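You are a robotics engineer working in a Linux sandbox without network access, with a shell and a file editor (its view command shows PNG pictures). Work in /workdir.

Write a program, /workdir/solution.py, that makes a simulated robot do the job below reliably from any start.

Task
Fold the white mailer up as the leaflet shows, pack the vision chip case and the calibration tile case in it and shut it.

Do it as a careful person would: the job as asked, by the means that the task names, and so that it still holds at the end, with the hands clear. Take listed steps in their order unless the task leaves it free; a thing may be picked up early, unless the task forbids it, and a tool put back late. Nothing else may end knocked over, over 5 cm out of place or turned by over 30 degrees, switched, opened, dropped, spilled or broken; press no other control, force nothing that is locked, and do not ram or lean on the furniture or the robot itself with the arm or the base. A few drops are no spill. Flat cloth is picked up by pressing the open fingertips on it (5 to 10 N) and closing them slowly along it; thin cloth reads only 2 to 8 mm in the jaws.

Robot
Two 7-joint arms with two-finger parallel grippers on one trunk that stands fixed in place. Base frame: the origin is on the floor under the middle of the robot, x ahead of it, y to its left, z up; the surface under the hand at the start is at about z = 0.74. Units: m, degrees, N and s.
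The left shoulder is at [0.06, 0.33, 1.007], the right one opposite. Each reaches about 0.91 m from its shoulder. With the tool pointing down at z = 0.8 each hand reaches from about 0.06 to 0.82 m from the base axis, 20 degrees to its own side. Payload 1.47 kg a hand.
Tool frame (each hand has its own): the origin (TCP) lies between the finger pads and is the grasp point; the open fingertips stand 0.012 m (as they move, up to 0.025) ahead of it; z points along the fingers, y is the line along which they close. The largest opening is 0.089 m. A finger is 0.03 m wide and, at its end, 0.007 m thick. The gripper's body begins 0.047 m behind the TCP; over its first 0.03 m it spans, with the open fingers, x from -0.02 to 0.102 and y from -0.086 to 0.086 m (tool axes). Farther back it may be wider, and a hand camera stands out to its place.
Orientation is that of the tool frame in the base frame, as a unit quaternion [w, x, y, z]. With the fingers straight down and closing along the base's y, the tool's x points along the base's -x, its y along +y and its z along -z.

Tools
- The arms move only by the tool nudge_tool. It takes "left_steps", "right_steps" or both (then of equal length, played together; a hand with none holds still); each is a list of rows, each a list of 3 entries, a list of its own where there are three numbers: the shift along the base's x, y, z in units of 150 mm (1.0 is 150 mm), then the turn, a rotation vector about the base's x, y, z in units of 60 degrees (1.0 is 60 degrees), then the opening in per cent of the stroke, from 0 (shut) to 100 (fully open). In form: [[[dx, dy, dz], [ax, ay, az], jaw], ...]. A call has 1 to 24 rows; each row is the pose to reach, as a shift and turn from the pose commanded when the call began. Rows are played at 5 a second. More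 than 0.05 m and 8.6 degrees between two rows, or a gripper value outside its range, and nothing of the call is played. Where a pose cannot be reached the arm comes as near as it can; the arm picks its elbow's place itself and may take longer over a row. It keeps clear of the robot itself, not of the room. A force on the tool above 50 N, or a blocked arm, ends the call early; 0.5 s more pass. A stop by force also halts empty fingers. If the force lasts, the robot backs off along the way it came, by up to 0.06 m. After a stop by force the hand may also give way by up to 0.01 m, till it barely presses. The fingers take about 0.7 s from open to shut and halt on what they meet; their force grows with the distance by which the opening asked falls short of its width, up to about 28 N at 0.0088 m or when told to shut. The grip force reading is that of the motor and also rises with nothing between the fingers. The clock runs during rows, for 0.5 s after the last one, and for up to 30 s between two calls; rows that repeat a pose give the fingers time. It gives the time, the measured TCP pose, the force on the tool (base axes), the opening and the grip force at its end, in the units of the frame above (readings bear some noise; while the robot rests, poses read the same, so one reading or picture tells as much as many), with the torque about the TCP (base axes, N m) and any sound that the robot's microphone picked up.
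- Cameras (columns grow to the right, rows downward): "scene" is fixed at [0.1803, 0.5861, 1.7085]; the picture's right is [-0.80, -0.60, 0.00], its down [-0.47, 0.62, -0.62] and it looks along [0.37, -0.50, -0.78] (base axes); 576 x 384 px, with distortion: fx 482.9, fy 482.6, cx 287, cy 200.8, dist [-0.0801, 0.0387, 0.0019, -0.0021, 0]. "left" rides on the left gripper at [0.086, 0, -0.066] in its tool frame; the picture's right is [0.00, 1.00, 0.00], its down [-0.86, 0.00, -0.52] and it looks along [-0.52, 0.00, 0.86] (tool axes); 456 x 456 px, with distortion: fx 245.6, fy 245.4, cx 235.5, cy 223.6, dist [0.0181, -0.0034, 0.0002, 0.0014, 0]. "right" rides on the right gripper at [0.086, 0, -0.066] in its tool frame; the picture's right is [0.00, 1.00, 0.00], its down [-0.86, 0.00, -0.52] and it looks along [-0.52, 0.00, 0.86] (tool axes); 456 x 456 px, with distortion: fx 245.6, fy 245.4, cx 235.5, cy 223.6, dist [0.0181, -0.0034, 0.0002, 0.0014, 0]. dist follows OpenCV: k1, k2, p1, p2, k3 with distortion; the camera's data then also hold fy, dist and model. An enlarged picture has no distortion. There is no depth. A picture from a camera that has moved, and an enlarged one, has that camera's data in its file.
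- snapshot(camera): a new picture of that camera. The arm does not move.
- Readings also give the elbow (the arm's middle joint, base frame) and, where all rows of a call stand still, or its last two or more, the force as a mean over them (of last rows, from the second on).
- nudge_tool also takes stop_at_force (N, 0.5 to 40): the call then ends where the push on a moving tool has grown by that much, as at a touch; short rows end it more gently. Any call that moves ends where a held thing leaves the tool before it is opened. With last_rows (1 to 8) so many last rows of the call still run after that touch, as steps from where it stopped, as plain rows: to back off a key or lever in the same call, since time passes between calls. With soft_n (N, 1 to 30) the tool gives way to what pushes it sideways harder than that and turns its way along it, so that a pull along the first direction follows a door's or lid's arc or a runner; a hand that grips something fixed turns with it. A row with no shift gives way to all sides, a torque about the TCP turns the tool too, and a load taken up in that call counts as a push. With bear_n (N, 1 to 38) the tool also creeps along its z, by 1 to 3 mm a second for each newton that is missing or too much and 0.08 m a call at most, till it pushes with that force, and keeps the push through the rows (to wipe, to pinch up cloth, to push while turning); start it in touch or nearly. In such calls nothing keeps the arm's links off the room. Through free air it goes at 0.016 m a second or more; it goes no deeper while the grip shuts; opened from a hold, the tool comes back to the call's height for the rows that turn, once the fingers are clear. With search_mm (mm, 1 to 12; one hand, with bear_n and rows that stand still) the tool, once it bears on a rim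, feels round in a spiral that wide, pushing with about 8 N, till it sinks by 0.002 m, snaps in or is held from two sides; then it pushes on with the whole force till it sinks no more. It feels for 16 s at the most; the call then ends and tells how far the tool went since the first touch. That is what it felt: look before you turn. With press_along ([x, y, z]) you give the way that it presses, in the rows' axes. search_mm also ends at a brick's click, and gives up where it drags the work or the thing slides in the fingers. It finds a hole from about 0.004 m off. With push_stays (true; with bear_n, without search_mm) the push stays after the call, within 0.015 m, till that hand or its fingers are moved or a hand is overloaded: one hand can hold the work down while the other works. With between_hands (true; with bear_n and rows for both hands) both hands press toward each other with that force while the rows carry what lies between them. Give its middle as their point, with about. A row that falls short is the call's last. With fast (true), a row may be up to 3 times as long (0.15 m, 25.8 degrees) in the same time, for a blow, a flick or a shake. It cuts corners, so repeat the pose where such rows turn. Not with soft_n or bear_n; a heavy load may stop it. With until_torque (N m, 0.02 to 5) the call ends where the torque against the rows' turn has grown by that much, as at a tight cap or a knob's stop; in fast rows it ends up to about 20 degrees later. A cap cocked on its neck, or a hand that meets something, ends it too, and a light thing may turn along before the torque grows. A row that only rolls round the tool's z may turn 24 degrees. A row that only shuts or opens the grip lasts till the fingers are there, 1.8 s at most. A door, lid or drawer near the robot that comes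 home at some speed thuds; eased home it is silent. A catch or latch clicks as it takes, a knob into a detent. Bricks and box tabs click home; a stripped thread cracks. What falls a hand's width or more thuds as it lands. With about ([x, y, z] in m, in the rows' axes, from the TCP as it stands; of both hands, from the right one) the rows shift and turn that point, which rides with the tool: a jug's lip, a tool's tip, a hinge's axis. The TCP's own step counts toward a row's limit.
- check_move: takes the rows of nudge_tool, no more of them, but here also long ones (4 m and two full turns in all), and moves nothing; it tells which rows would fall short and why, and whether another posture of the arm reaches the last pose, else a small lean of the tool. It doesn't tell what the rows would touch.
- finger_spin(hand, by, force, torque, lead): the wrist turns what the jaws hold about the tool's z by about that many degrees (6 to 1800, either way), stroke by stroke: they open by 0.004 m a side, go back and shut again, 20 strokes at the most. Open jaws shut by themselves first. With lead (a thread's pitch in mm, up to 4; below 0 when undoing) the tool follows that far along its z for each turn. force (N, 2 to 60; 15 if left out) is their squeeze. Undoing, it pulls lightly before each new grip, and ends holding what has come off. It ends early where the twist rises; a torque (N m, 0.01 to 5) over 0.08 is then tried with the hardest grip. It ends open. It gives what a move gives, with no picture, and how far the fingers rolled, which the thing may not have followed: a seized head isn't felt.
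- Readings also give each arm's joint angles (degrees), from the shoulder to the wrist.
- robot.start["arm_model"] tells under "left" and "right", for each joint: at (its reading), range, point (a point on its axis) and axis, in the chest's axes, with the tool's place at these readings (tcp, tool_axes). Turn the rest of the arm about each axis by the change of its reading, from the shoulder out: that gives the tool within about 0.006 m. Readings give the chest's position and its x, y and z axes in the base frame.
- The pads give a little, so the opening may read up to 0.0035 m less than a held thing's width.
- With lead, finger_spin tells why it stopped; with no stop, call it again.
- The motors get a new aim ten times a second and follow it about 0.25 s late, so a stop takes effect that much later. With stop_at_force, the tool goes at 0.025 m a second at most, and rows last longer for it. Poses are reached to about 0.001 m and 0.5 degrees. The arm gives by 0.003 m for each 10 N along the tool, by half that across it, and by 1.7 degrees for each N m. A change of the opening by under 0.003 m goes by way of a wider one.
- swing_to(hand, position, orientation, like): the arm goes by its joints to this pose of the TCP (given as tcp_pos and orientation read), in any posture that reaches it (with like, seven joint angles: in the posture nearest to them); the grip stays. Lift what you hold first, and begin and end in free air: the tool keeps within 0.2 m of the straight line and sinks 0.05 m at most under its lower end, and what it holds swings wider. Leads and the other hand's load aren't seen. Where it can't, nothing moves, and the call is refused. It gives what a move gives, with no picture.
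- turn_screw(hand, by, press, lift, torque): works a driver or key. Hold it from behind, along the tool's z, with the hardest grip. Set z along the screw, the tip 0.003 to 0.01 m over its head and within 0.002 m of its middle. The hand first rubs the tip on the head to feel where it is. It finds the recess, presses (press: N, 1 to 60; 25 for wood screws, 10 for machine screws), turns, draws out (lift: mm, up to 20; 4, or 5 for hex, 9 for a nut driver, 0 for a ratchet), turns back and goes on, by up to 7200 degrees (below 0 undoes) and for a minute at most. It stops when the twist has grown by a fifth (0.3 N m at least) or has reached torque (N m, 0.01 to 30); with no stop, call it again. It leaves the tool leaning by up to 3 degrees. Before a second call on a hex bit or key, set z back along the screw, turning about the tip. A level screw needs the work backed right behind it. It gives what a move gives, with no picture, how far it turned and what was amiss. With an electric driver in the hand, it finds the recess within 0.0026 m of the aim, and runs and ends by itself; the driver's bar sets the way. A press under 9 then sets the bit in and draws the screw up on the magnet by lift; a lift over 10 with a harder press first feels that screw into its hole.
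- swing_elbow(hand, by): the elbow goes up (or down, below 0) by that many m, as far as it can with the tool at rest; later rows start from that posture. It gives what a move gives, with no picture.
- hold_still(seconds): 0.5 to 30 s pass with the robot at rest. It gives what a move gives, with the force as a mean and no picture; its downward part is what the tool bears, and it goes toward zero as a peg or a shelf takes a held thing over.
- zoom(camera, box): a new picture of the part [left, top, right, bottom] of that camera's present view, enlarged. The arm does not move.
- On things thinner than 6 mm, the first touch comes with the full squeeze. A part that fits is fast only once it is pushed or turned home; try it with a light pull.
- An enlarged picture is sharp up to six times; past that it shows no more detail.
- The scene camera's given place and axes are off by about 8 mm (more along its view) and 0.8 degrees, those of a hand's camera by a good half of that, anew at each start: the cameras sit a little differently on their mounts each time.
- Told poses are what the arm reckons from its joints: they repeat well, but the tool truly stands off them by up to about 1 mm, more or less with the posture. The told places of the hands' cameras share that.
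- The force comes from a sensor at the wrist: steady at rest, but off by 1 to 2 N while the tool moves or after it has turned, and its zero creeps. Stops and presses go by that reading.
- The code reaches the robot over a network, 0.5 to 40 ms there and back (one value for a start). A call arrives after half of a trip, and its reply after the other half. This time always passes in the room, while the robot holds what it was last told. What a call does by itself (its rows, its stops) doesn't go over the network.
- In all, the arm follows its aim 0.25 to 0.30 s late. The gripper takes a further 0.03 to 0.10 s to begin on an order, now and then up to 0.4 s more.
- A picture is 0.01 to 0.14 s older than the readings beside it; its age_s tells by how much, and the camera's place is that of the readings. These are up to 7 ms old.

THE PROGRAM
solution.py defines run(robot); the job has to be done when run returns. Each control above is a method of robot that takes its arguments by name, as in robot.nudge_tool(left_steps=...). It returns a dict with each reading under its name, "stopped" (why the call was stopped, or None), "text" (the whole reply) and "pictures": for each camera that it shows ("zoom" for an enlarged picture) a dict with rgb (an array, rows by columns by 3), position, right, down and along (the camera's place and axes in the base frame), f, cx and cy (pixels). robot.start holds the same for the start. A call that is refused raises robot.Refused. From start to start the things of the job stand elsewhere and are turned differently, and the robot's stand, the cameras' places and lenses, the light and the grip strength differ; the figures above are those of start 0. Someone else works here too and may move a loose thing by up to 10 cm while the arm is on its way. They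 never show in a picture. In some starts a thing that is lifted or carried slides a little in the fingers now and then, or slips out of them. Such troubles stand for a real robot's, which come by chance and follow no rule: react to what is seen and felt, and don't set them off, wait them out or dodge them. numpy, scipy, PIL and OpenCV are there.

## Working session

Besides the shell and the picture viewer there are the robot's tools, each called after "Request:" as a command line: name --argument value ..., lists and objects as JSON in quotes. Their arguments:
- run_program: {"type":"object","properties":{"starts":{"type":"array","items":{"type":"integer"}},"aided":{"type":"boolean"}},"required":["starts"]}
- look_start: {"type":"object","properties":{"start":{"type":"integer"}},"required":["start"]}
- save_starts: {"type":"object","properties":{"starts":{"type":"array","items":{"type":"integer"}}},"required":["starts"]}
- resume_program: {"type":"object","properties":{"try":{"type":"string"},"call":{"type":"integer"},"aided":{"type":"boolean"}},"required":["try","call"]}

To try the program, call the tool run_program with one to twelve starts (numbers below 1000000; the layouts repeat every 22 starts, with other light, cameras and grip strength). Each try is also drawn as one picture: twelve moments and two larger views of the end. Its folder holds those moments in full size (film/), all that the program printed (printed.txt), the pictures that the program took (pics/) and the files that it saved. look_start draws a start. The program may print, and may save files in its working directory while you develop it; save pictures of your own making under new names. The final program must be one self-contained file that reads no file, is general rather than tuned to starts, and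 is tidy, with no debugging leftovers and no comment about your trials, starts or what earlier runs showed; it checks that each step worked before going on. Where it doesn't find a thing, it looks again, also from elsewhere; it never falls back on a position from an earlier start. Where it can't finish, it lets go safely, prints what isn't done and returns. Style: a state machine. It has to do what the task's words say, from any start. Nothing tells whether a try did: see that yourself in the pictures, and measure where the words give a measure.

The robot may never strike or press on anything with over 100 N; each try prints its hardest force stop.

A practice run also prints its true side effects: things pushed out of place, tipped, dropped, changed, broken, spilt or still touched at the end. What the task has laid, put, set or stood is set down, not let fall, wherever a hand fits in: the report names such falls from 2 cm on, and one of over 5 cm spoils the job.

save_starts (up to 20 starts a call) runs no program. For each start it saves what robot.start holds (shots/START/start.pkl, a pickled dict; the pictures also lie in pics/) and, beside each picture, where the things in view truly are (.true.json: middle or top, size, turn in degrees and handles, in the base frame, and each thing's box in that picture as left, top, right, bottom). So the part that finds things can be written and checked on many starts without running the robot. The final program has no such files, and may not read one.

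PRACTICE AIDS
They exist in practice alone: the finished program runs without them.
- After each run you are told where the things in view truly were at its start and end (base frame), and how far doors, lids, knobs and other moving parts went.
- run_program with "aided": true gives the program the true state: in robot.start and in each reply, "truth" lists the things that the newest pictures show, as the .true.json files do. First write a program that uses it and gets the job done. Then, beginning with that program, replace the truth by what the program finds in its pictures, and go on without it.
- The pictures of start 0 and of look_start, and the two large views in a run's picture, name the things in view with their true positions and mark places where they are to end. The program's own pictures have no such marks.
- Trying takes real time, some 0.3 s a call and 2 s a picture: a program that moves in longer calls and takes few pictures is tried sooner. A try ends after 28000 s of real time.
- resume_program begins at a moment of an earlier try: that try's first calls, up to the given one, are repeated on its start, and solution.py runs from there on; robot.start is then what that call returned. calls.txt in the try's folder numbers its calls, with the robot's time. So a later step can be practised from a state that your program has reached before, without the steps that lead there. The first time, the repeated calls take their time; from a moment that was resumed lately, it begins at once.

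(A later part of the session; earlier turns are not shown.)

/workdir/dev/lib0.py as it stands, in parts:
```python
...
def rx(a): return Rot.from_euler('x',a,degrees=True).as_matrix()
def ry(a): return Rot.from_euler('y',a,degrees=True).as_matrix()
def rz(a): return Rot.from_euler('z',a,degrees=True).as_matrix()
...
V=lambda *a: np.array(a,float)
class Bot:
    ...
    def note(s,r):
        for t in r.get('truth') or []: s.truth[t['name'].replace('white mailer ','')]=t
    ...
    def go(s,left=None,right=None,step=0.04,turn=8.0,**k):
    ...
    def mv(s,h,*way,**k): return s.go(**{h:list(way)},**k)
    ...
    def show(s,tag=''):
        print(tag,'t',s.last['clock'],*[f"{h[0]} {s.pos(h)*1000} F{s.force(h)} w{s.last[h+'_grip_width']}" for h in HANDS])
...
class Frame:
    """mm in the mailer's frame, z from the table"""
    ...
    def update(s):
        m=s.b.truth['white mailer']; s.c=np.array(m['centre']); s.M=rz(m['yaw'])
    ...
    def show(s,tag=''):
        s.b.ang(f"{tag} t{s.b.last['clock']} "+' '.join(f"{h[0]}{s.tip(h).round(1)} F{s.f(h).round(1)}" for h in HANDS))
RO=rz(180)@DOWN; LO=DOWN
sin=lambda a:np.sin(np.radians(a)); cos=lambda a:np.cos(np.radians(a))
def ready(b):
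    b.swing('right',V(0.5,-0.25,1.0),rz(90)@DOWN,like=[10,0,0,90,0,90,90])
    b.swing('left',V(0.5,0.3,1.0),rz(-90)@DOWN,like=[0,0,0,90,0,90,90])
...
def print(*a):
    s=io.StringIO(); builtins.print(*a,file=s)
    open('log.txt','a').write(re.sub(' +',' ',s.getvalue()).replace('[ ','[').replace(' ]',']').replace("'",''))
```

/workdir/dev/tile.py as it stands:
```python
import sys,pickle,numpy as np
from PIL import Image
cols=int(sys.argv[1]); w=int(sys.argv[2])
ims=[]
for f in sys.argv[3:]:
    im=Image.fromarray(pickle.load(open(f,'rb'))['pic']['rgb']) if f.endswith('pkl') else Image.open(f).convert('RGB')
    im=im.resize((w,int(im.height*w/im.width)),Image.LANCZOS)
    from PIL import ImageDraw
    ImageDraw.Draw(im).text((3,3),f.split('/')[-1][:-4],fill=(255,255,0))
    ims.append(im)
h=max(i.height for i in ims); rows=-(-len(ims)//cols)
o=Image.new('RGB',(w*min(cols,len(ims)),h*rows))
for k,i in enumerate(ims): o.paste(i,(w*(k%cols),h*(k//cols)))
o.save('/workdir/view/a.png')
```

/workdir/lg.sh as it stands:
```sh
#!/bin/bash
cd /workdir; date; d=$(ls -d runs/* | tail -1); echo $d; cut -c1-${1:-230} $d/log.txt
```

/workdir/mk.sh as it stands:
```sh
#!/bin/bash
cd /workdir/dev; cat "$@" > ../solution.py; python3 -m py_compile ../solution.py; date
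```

```bash
cd /workdir; ./lg.sh | sed -E 's/ l\[[^]]*\]//'
```

```text
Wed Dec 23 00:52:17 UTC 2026
runs/011_start8
tare t15.1 F[-0. 0.1 -0.1] r[192.2 -0.1 6.9] F[-0.1 -0. -0.1] [0.57, 0.041, 0.741] -92.0 0 {}
hold t16.4 F[-3. -6.6 20.1] r[192.2 -0.5 7.3] F[-0.1 -0. -0.1] [0.571, 0.041, 0.741] -92.0 0 {}
down t17.2 F[-2.8 -6.2 19.6] r[193. -0.3 3.2] F[0.2 -0.3 1.6] [0.571, 0.041, 0.741] -92.0 0 {}
-1.0 t18.4 F[-2.9 -6. 19.7] r[185.5 0.2 2.8] F[5.4 -1.3 3.] [0.571, 0.041, 0.741] -92.0 0 {}
8 t19.5 F[-3. -5.6 19.6] r[185. -0. 10.] F[4.9 -0.4 0.] [0.572, 0.041, 0.741] -92.0 0 {riw: 1.7, rwt: 1.9, row: 1.4}
8 t20.7 F[-2.9 -5.5 19.6] r[191.8 -0.9 10.8] F[-0.1 0.1 -0.2] [0.572, 0.041, 0.741] -92.0 0 {riw: 1.3, rwt: 1.2, row: 0.6}
-1 t21.9 F[-2.5 -5.2 19.4] r[191.5 -0.2 3.2] F[0. -0.5 2.2] [0.572, 0.041, 0.741] -92.0 0 {riw: 1.3, rwt: 1.2, row: 0.6}
1 t23.8 F[-1.9 -5.7 19.5] r[187.3 -0.2 16.9] F[3.2 -0.9 2.7] [0.572, 0.041, 0.741] -92.0 0 {riw: 1.3, rwt: 1.2, row: 0.6}
10 t24.7 F[-2. -5.9 19.7] r[186.6 -0.3 24.1] F[4.8 -0.3 0.1] [0.572, 0.041, 0.741] -92.0 0 {riw: 2.0, rwt: 2.3, row: 3.2}
20 t25.9 F[-2. -5.6 19.3] r[184. -0.1 34.4] F[6.3 -0.7 0.6] [0.572, 0.041, 0.741] -92.0 0 {riw: 6.5, rwt: 6.8, row: 3.7}
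30 t27.1 F[-1.9 -5.5 19.5] r[177.5 -0.1 44.6] F[3.8 0.6 0.7] [0.572, 0.041, 0.741] -92.0 0 {riw: 9.6, rwt: 10.1, row: 8.1}
10 t28.4 F[-2. -5.3 19.4] r[177.8 0.1 25.6] F[4.5 0.1 0.8] [0.572, 0.041, 0.741] -92.0 0 {riw: 7.3, rwt: 7.8, row: 5.3}
10 t30.0 F[-1.9 -5.1 19.4] r[198.2 -0.5 25.3] F[-0.3 0.2 0.1] [0.572, 0.041, 0.741] -92.0 0 {riw: 1.1, rwt: 1.0}
-1 t35.3 F[-1.6 -2.7 18.2] r[40.7 -74.7 0.7] F[0.1 -2.9 0.3] [0.573, 0.041, 0.741] -92.0 0 {riw: 1.1, rwt: 1.0}
2.5 t36.3 F[-1.5 -2.6 18.3] r[40.3 -74.7 3.6] F[0.5 -2.4 -1.2] [0.573, 0.041, 0.741] -92.0 0 {riw: 1.1, rwt: 1.0, fw: 2.4}
2.5 t37.5 F[-1.6 -2.7 18.4] r[40. -79.9 5.7] F[-0.7 0.6 0.1] [0.573, 0.041, 0.741] -92.0 0 {riw: 1.1, rwt: 1.0, fw: 1.3}
-1 t38.4 F[-1.7 -2.8 18.5] r[39.7 -80. 1.3] F[-0.7 0.3 -0.1] [0.573, 0.041, 0.741] -92.0 0 {riw: 1.1, rwt: 1.0, fw: 1.3}
-1 t39.6 F[-1.4 -2.3 18.1] r[40.2 -74. 0.8] F[0.5 -4.2 0.5] [0.573, 0.041, 0.741] -92.0 0 {riw: 1.1, rwt: 1.0, fw: 0.7}
4 t40.3 F[-1.1 -1.2 17.4] r[40.5 -73. 10.9] F[-0.3 -2.1 -1.6] [0.574, 0.041, 0.742] -92.0 0 {riw: 1.1, rwt: 1.0, fw: 4.5}
9 t41.1 F[-0.9 -0.4 17.4] r[40.7 -73.1 22.3] F[0.9 -2. -2.1] [0.575, 0.04, 0.742] -91.0 1 {riw: 1.1, rwt: 1.0, fw: 6.9, bw: 0.8}
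15 t41.9 F[-0.9 -0.3 18.3] r[40.9 -72.3 29.1] F[1.7 -4.4 -2.4] [0.576, 0.04, 0.744] -91.0 2 {riw: 1.1, rwt: 1.0, fw: 8.5, bw: 2.3}
30 t42.8 F[-0.4 4.1 16.7] r[42. -66.6 38.1] F[3. -8.5 -1.6] [0.579, 0.04, 0.746] -90.0 4 {low: 0.6, riw: 1.1, rwt: 1.0, fw: 11.4, bw: 4.4}
60 t43.8 F[-1.3 8. 14.6] r[41.1 -45.8 58.9] F[2. -5. -0.5] [0.583, 0.041, 0.743] -89.0 2 {low: 1.0, riw: 1.1, rwt: 1.0, row: 0.9, fw: 43.9, bw: 2.0}
95 t45.5 F[-1.2 6.9 14.2] r[38.8 -15.9 69.1] F[-0.2 -4. 2.4] [0.583, 0.041, 0.741] -89.0 0 {low: 0.9, riw: 1.1, rwt: 1.0, row: 0.9, fw: 79.0}
75 t46.5 F[-1.4 5.8 14.9] r[40.1 -31.8 65.] F[-0.8 -0.8 -1.6] [0.583, 0.041, 0.742] -89.0 0 {low: 0.7, riw: 1.1, rwt: 0.9, row: 0.8, fw: 62.8}
35 t47.9 F[-1.4 5.7 14.7] r[40.2 -58.9 44.1] F[-0.7 0.4 -0.1] [0.583, 0.041, 0.741] -89.0 0 {low: 0.7, riw: 1.1, rwt: 0.9, row: 0.8, fw: 37.3}
115 t49.6 F[-1.4 5.7 14.6] r[38.6 0.4 64.2] F[-1.3 -3.2 1.7] [0.583, 0.041, 0.741] -89.0 0 {low: 0.7, riw: 1.1, rwt: 0.9, row: 0.8, fw: 97.0}
95 t50.6 F[-1.3 5.5 15.] r[39.7 -15.1 65.6] F[-1.4 -1.6 -2.3] [0.583, 0.041, 0.742] -89.0 0 {low: 0.7, riw: 1.1, rwt: 0.9, row: 0.8, fw: 79.0}
55 t52.0 F[-1.3 5.1 14.7] r[40.6 -47.3 56.9] F[-0.2 0.1 -0.5] [0.583, 0.04, 0.741] -89.0 0 {low: 0.7, riw: 1.1, rwt: 0.9, row: 0.7, fw: 46.9}
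115 t53.7 F[-1.6 4.6 15.3] r[39.6 0.8 63.6] F[-0.9 -3.1 1.6] [0.583, 0.04, 0.741] -89.0 0 {low: 0.7, riw: 1.1, rwt: 0.9, row: 0.7, fw: 97.9}
wait6 t60.2 F[-1.6 4.6 15.1] r[39.7 1.2 63.6] F[-0.8 -2.8 1.6] [0.583, 0.04, 0.741] -89.0 0 {low: 0.6, riw: 1.1, rwt: 0.9, row: 0.7, fw: 98.4}
95 t61.2 F[-1.5 4.4 14.9] r[40.5 -14.8 66.4] F[0.1 -0.8 -0.8] [0.583, 0.04, 0.741] -89.0 0 {low: 0.6, riw: 1.1, rwt: 0.9, row: 0.6, fw: 80.6}
55 t62.6 F[-1.5 4.2 15.4] r[39.9 -47.3 57.4] F[-0.7 0.4 -0.2] [0.583, 0.04, 0.741] -89.0 0 {low: 0.6, riw: 1.1, rwt: 0.9, row: 0.6, fw: 56.3}
135 t64.3 F[-1.5 4.1 15.7] r[38.6 16.7 56.2] F[-0.9 -1.9 3.9] [0.582, 0.04, 0.741] -89.0 0 {low: 0.6, riw: 1.1, rwt: 0.9, row: 0.6, fw: 119.4}
115 t65.3 F[-1.5 4. 15.4] r[40.3 1.6 62.] F[-0.2 -1.6 -0.9] [0.582, 0.04, 0.741] -89.0 0 {low: 0.6, riw: 1.1, rwt: 0.9, row: 0.6, fw: 99.4}
75 t66.7 F[-1.6 3.7 16.] r[39.7 -31.5 65.] F[-0.7 0.5 0.] [0.582, 0.04, 0.741] -89.0 0 {low: 0.6, riw: 1.1, rwt: 0.9, row: 0.6, fw: 64.1}
150 t68.4 F[-1.4 4.1 15.8] r[38.2 24.4 46.3] F[-1.1 -3.1 5.1] [0.582, 0.04, 0.741] -89.0 0 {lfe: -1.3, rfe: -1.3, riw: 1.1, rwt: 0.9, fw: 135.2}
130 t69.4 F[-1.4 4. 15.6] r[39.9 12.9 56.3] F[-1.3 -1.5 0.4] [0.582, 0.04, 0.741] -89.0 0 {lfe: -1.4, rfe: -1.4, riw: 1.1, rwt: 0.9, fw: 115.2}
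90 t70.8 F[-1.6 3.5 15.6] r[39.8 -19.5 67.4] F[-0.7 0.1 -0.7] [0.582, 0.04, 0.741] -89.0 0 {lfe: -1.4, rfe: -1.4, riw: 1.1, rwt: 0.9, fw: 76.3}
wait5 t76.3 F[-1.5 3.4 15.8] r[39.9 -19.4 67.2] F[-0.4 -0.3 -0.2] [0.582, 0.04, 0.741] -89.0 0 {lfe: -1.4, rfe: -1.4, riw: 1.1, rwt: 0.9, fw: 76.3}
148.51092195510864
```

```bash
cd /workdir; cat > dev/e7.py <<'E'
def run(robot):
    b=Bot(robot); F=Frame(b); ready(b); t0=time.time()
    L=lambda tip,R=LO,j=0:F.w('left',tip,R,j)
    Rr=lambda tip,R=RO,j=0:F.w('right',tip,R,j)
    HL=ry(-25)@LO
    def pad(y,z,tilt=15):
        R=rx(tilt)@RO
        return Rr(V(40,y,z)+rx(tilt)@V(0,44.45,0),R,100)
    def wait(t): b.last=robot.hold_still(seconds=t); b.note(b.last); F.show(f'wait{t}')
    b.mv('right',Rr((0,0,50),RO,100),Rr((0,0,7),RO,100))
    b.mv('right',Rr((0,0,6),RO,100),stop_at_force=5)
    b.mv('right',Rr((0,0,0),RO,100)); F.show('press')
    b.mv('right',Rr((0,-25,0),RO,100),step=0.005); F.show('drag25')
    b.mv('right',Rr((0,-25,0),rz(20)@RO,100),turn=4); F.show('turn20')
    b.mv('right',Rr((0,-25,0),RO,100),turn=4); F.show('turn0')
    b.mv('right',Rr((0,-25,20),RO,100)); F.update()
    b.go(left=[L((-30,20,60),HL),L((-30,20,12),HL)],right=[Rr((60,20,20)),Rr((60,20,6))])
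    b.go(left=[L((-30,20,11),HL)],right=[Rr((60,20,5))],stop_at_force=5)
    b.go(left=[L((-32,15,-8),HL)],right=[Rr((60,20,1))],step=0.005); F.show('hold')
    for y in (10,0): b.mv('right',Rr((60,y,1)),step=0.005); F.show('slide')
    for x in (70,80): b.mv('right',Rr((x,0,1)),step=0.005); F.show('slide')
    F.update()
    b.mv('right',Rr((80,0,30)),pad(-130,20),pad(-130,-10))
    def P(a): return pad(-59-52*cos(a)-1.5*sin(a),1.5+52*sin(a)-1.5*cos(a),15)
    b.mv('right',*[pad(y,z) for y,z in ((-118,-10),(-116,0),(-113,10))],*[P(a) for a in range(25,61,12)]); F.show()
    if b.truth['front wall']['now']<20: return
    a=60
    for top,w in ((145,0),(145,4),(145,8),(145,20)):
        b.mv('right',*[P(a) for a in np.linspace(a,top,6)]); F.show(top)
        if w: wait(w)
        a=60+w
        b.mv('right',*[P(a) for a in np.linspace(top-15,a,6)]); F.show(a)
    wait(10)
    print(time.time()-t0)
E
./mk.sh lib0.py e7.py
```

```text
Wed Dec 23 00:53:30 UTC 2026
```

Request:
run_program --starts '[8]' --aided true

```text
start 8: the program ran to its end; ended at 93 s after 30 calls; force stops 0; side effects: loan box is still touched; picture: runs/012_start8/film.png
truly, at the start (base frame, m): white mailer middle [0.57, 0.041, 0.741], turned -92.0 degrees; vision chip case middle [0.654, 0.415, 0.749], turned 53.0 degrees; white mailer inside top [0.574, 0.041, 0.743], turned -92.0 degrees; calibration tile case middle [0.701, -0.238, 0.749], turned 135.0 degrees; white mailer left front ear middle [0.487, 0.17, 0.741], turned to -0.0 degrees (shut 90.0, open 0.0); white mailer left inner wall middle [0.578, 0.242, 0.741], turned to 0.0 degrees (shut 90.0, open 0.0); white mailer left wall top middle [0.576, 0.209, 0.741], turned to 0.0 degrees (shut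 90.0, open 0.0); white mailer left outer wall middle [0.575, 0.175, 0.741], turned to -0.0 degrees (shut 90.0, open 0.0); white mailer right front ear middle [0.478, -0.082, 0.741], turned to -0.0 degrees (shut 90.0, open 0.0); white mailer right inner wall middle [0.563, -0.16, 0.741], turned to 0.0 degrees (shut 90.0, open 0.0); white mailer right wall top middle [0.565, -0.127, 0.741], turned to 0.0 degrees (shut 90.0, open 0.0); white mailer right outer wall middle [0.566, -0.093, 0.741], turned to -0.0 degrees (shut 90.0, open 0.0); white mailer front wall middle [0.481, 0.044, 0.741], turned to -0.0 degrees (shut 90.0, open 0.0); white mailer left back ear middle [0.663, 0.164, 0.741], turned to 0.0 degrees (shut 90.0, open 0.0); white mailer right back ear middle [0.654, -0.088, 0.741], turned to 0.0 degrees (shut 90.0, open 0.0); white mailer back wall middle [0.66, 0.038, 0.741], turned to -0.0 degrees (shut 90.0, open 0.0)
truly, at the end (base frame, m): white mailer middle [0.562, 0.042, 0.741], turned -91.0 degrees; vision chip case middle [0.654, 0.415, 0.749], turned 53.0 degrees; white mailer inside top [0.566, 0.042, 0.743], turned -91.0 degrees; calibration tile case middle [0.701, -0.238, 0.749], turned 135.0 degrees; white mailer front wall middle [0.5, 0.043, 0.771], turned to 82.4 degrees (shut 90.0, open 0.0); white mailer back wall middle [0.652, 0.04, 0.742], turned to 0.0 degrees (shut 90.0, open 0.0); white mailer left outer wall middle [0.565, 0.176, 0.742], turned to 0.0 degrees (shut 90.0, open 0.0); white mailer right front ear middle [0.497, -0.083, 0.77], turned to -0.7 degrees (shut 90.0, open 0.0); white mailer left back ear middle [0.653, 0.167, 0.742], turned to 0.0 degrees (shut 90.0, open 0.0); white mailer left front ear middle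 [0.501, 0.169, 0.77], turned to -0.7 degrees (shut 90.0, open 0.0); white mailer right outer wall middle [0.56, -0.092, 0.742], turned to 0.1 degrees (shut 90.0, open 0.0); white mailer left wall top middle [0.565, 0.21, 0.742], turned to -0.0 degrees (shut 90.0, open 0.0); white mailer left inner wall middle [0.566, 0.243, 0.742], turned to -0.0 degrees (shut 90.0, open 0.0); white mailer lid middle [0.74, 0.039, 0.742], turned to -0.0 degrees (shut 90.0, open 0.0); white mailer right back ear middle [0.649, -0.086, 0.742], turned to 0.0 degrees (shut 90.0, open 0.0); white mailer left lid wing middle [0.743, 0.154, 0.742], turned to -0.0 degrees (shut 90.0, open 0.0)
truly, parts that move: white mailer left front ear turns from 90 (shut) to 0 (open) degrees: -0 at the start, -7.5 to -0 on the way, -0.7 at the end; white mailer left inner wall turns from 90 (shut) to 0 (open) degrees: 0 at the start, 0 to 0 on the way, -0 at the end; white mailer left wall top turns from 90 (shut) to 0 (open) degrees: 0 at the start, 0 to 0 on the way, -0 at the end; white mailer left outer wall turns from 90 (shut) to 0 (open) degrees: -0 at the start, -0 to -0 on the way, 0 at the end; white mailer right front ear turns from 90 (shut) to 0 (open) degrees: -0 at the start, -7.5 to -0 on the way, -0.7 at the end; white mailer right inner wall turns from 90 (shut) to 0 (open) degrees: 0 at the start, 0 to 0 on the way, -0 at the end; white mailer right wall top turns from 90 (shut) to 0 (open) degrees: 0 at the start, 0 to 0 on the way, -0 at the end; white mailer right outer wall turns from 90 (shut) to 0 (open) degrees: -0 at the start, -0 to 0.4 on the way, 0.1 at the end
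```

```bash
cd /workdir; ./lg.sh | sed -E 's/ l\[[^]]*\]//'
```

```text
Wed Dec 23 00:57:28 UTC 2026
runs/012_start8
press t15.4 F[-0. 1.1 1.7] r[0.1 0.3 3.] F[0.8 -0.6 4.] [0.571, 0.041, 0.741] -92.0 0 {}
drag25 t16.9 F[-0. 1.2 1.7] r[-0.3 -23.3 2.9] F[1. 1. 4.4] [0.56, 0.043, 0.741] -92.0 0 {}
turn20 t18.5 F[-0. 1.1 1.6] r[-1.2 -25.2 2.9] F[-0.1 0.1 6.3] [0.559, 0.043, 0.741] -92.0 0 {}
turn0 t20.1 F[-0. 1.1 1.8] r[-0.8 -24.6 3.] F[-0.1 0.7 5.6] [0.559, 0.043, 0.741] -92.0 0 {}
hold t25.6 F[-0.7 -4.5 25.7] r[59.9 19.9 2.8] F[0.4 -0.3 2.7] [0.559, 0.043, 0.741] -92.0 0 {}
slide t26.6 F[-0.7 -4.4 25.3] r[60.4 10.9 3.] F[0. 1.5 2.4] [0.559, 0.043, 0.741] -92.0 0 {}
slide t27.6 F[-0.7 -4.6 25.5] r[60.4 0.5 2.7] F[0.4 1.7 2.8] [0.559, 0.043, 0.741] -92.0 0 {}
slide t28.5 F[-0.9 -4.5 25.6] r[67.5 -1.1 2.9] F[-1.8 0. 3.4] [0.559, 0.043, 0.741] -92.0 0 {}
slide t29.5 F[-0.8 -4.4 25.5] r[78.3 -1.4 2.9] F[-2. -0.4 3.6] [0.559, 0.043, 0.741] -92.0 0 {}
 t33.0 F[-0. -2. 24.1] r[42.1 -55. 49.4] F[3. -5.2 -0.7] [0.562, 0.042, 0.741] -91.0 0 {fw: 44.8}
145 t34.7 F[0.1 -1.6 23.9] r[38.3 23.7 48.8] F[0.2 -3. 5.4] [0.562, 0.042, 0.741] -91.0 0 {lfe: -2.4, rfe: -2.4, fw: 136.1}
60 t36.5 F[0.1 -1.8 24.1] r[40.8 -44. 57.] F[-0.1 0.4 0.4] [0.562, 0.042, 0.741] -91.0 0 {lfe: -1.1, rfe: -1.1, fw: 67.9}
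145 t38.2 F[0. -1.3 23.5] r[39.5 25.1 47.7] F[0.5 -4.3 6.1] [0.562, 0.042, 0.741] -91.0 0 {lfe: -4.4, rfe: -4.4, fw: 137.4}
wait4 t42.8 F[-0.1 -1.4 24.] r[39.5 25.4 47.5] F[0.2 -3.5 5.] [0.562, 0.042, 0.741] -91.0 0 {lfe: -6.5, rfe: -6.5, fw: 137.9}
64 t45.3 F[-0. -1.6 24.3] r[39.8 -40.1 58.5] F[-0. 0.2 0.1] [0.562, 0.042, 0.741] -91.0 0 {lfe: -0.8, rfe: -0.8, fw: 79.6}
145 t47.1 F[0.1 -1. 23.2] r[39.1 24.2 46.2] F[2. -4.5 5.9] [0.562, 0.042, 0.741] -91.0 0 {lfe: -5.2, rfe: -5.2, fw: 137.8}
wait8 t55.6 F[0.1 -1.2 23.8] r[39.1 24.4 46.] F[1.3 -3.2 5.] [0.562, 0.042, 0.741] -91.0 0 {lfe: -7.0, rfe: -7.0, fw: 138.2}
68 t57.4 F[0.2 -1.5 23.8] r[39.5 -37. 59.8] F[0.1 0.1 -0.2] [0.562, 0.042, 0.741] -91.0 0 {lfe: -0.8, rfe: -0.8, fw: 82.2}
145 t59.1 F[0.3 -1. 23.4] r[39.2 24. 46.] F[1.8 -4.2 5.5] [0.562, 0.042, 0.741] -91.0 0 {lfe: -5.1, rfe: -5.1, fw: 137.7}
wait20 t79.6 F[0.2 -1. 23.5] r[39.1 24.6 45.8] F[1.3 -3.3 5.1] [0.562, 0.042, 0.741] -91.0 0 {lfe: -7.5, rfe: -7.5, fw: 138.4}
80 t82.2 F[0.1 -1.1 23.8] r[40. -26.1 63.8] F[0.2 0.1 -0.2] [0.562, 0.042, 0.741] -91.0 0 {lfe: -0.7, rfe: -0.7, fw: 82.4}
wait10 t92.7 F[0.2 -1.1 23.7] r[40. -26.2 63.7] F[0.1 0.2 0.1] [0.562, 0.042, 0.741] -91.0 0 {lfe: -0.7, rfe: -0.7, fw: 82.4}
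167.68604493141174
```

```bash
cd /workdir; for g in osmesa egl; do MUJOCO_GL=$g timeout 60 python3 -c "
import mujoco,time
m=mujoco.MjModel.from_xml_string('<mujoco><worldbody><light pos=\"0 0 2\"/><geom size=\".1\"/></worldbody></mujoco>');d=mujoco.MjData(m);mujoco.mj_forward(m,d)
r=mujoco.Renderer(m,400,400);t=time.time();r.update_scene(d);print('$g',r.render().mean(),time.time()-t)" 2>&1 | tail -1; done
```

```text
AttributeError: 'NoneType' object has no attribute 'glGetError'
AttributeError: 'NoneType' object has no attribute 'eglQueryString'
```

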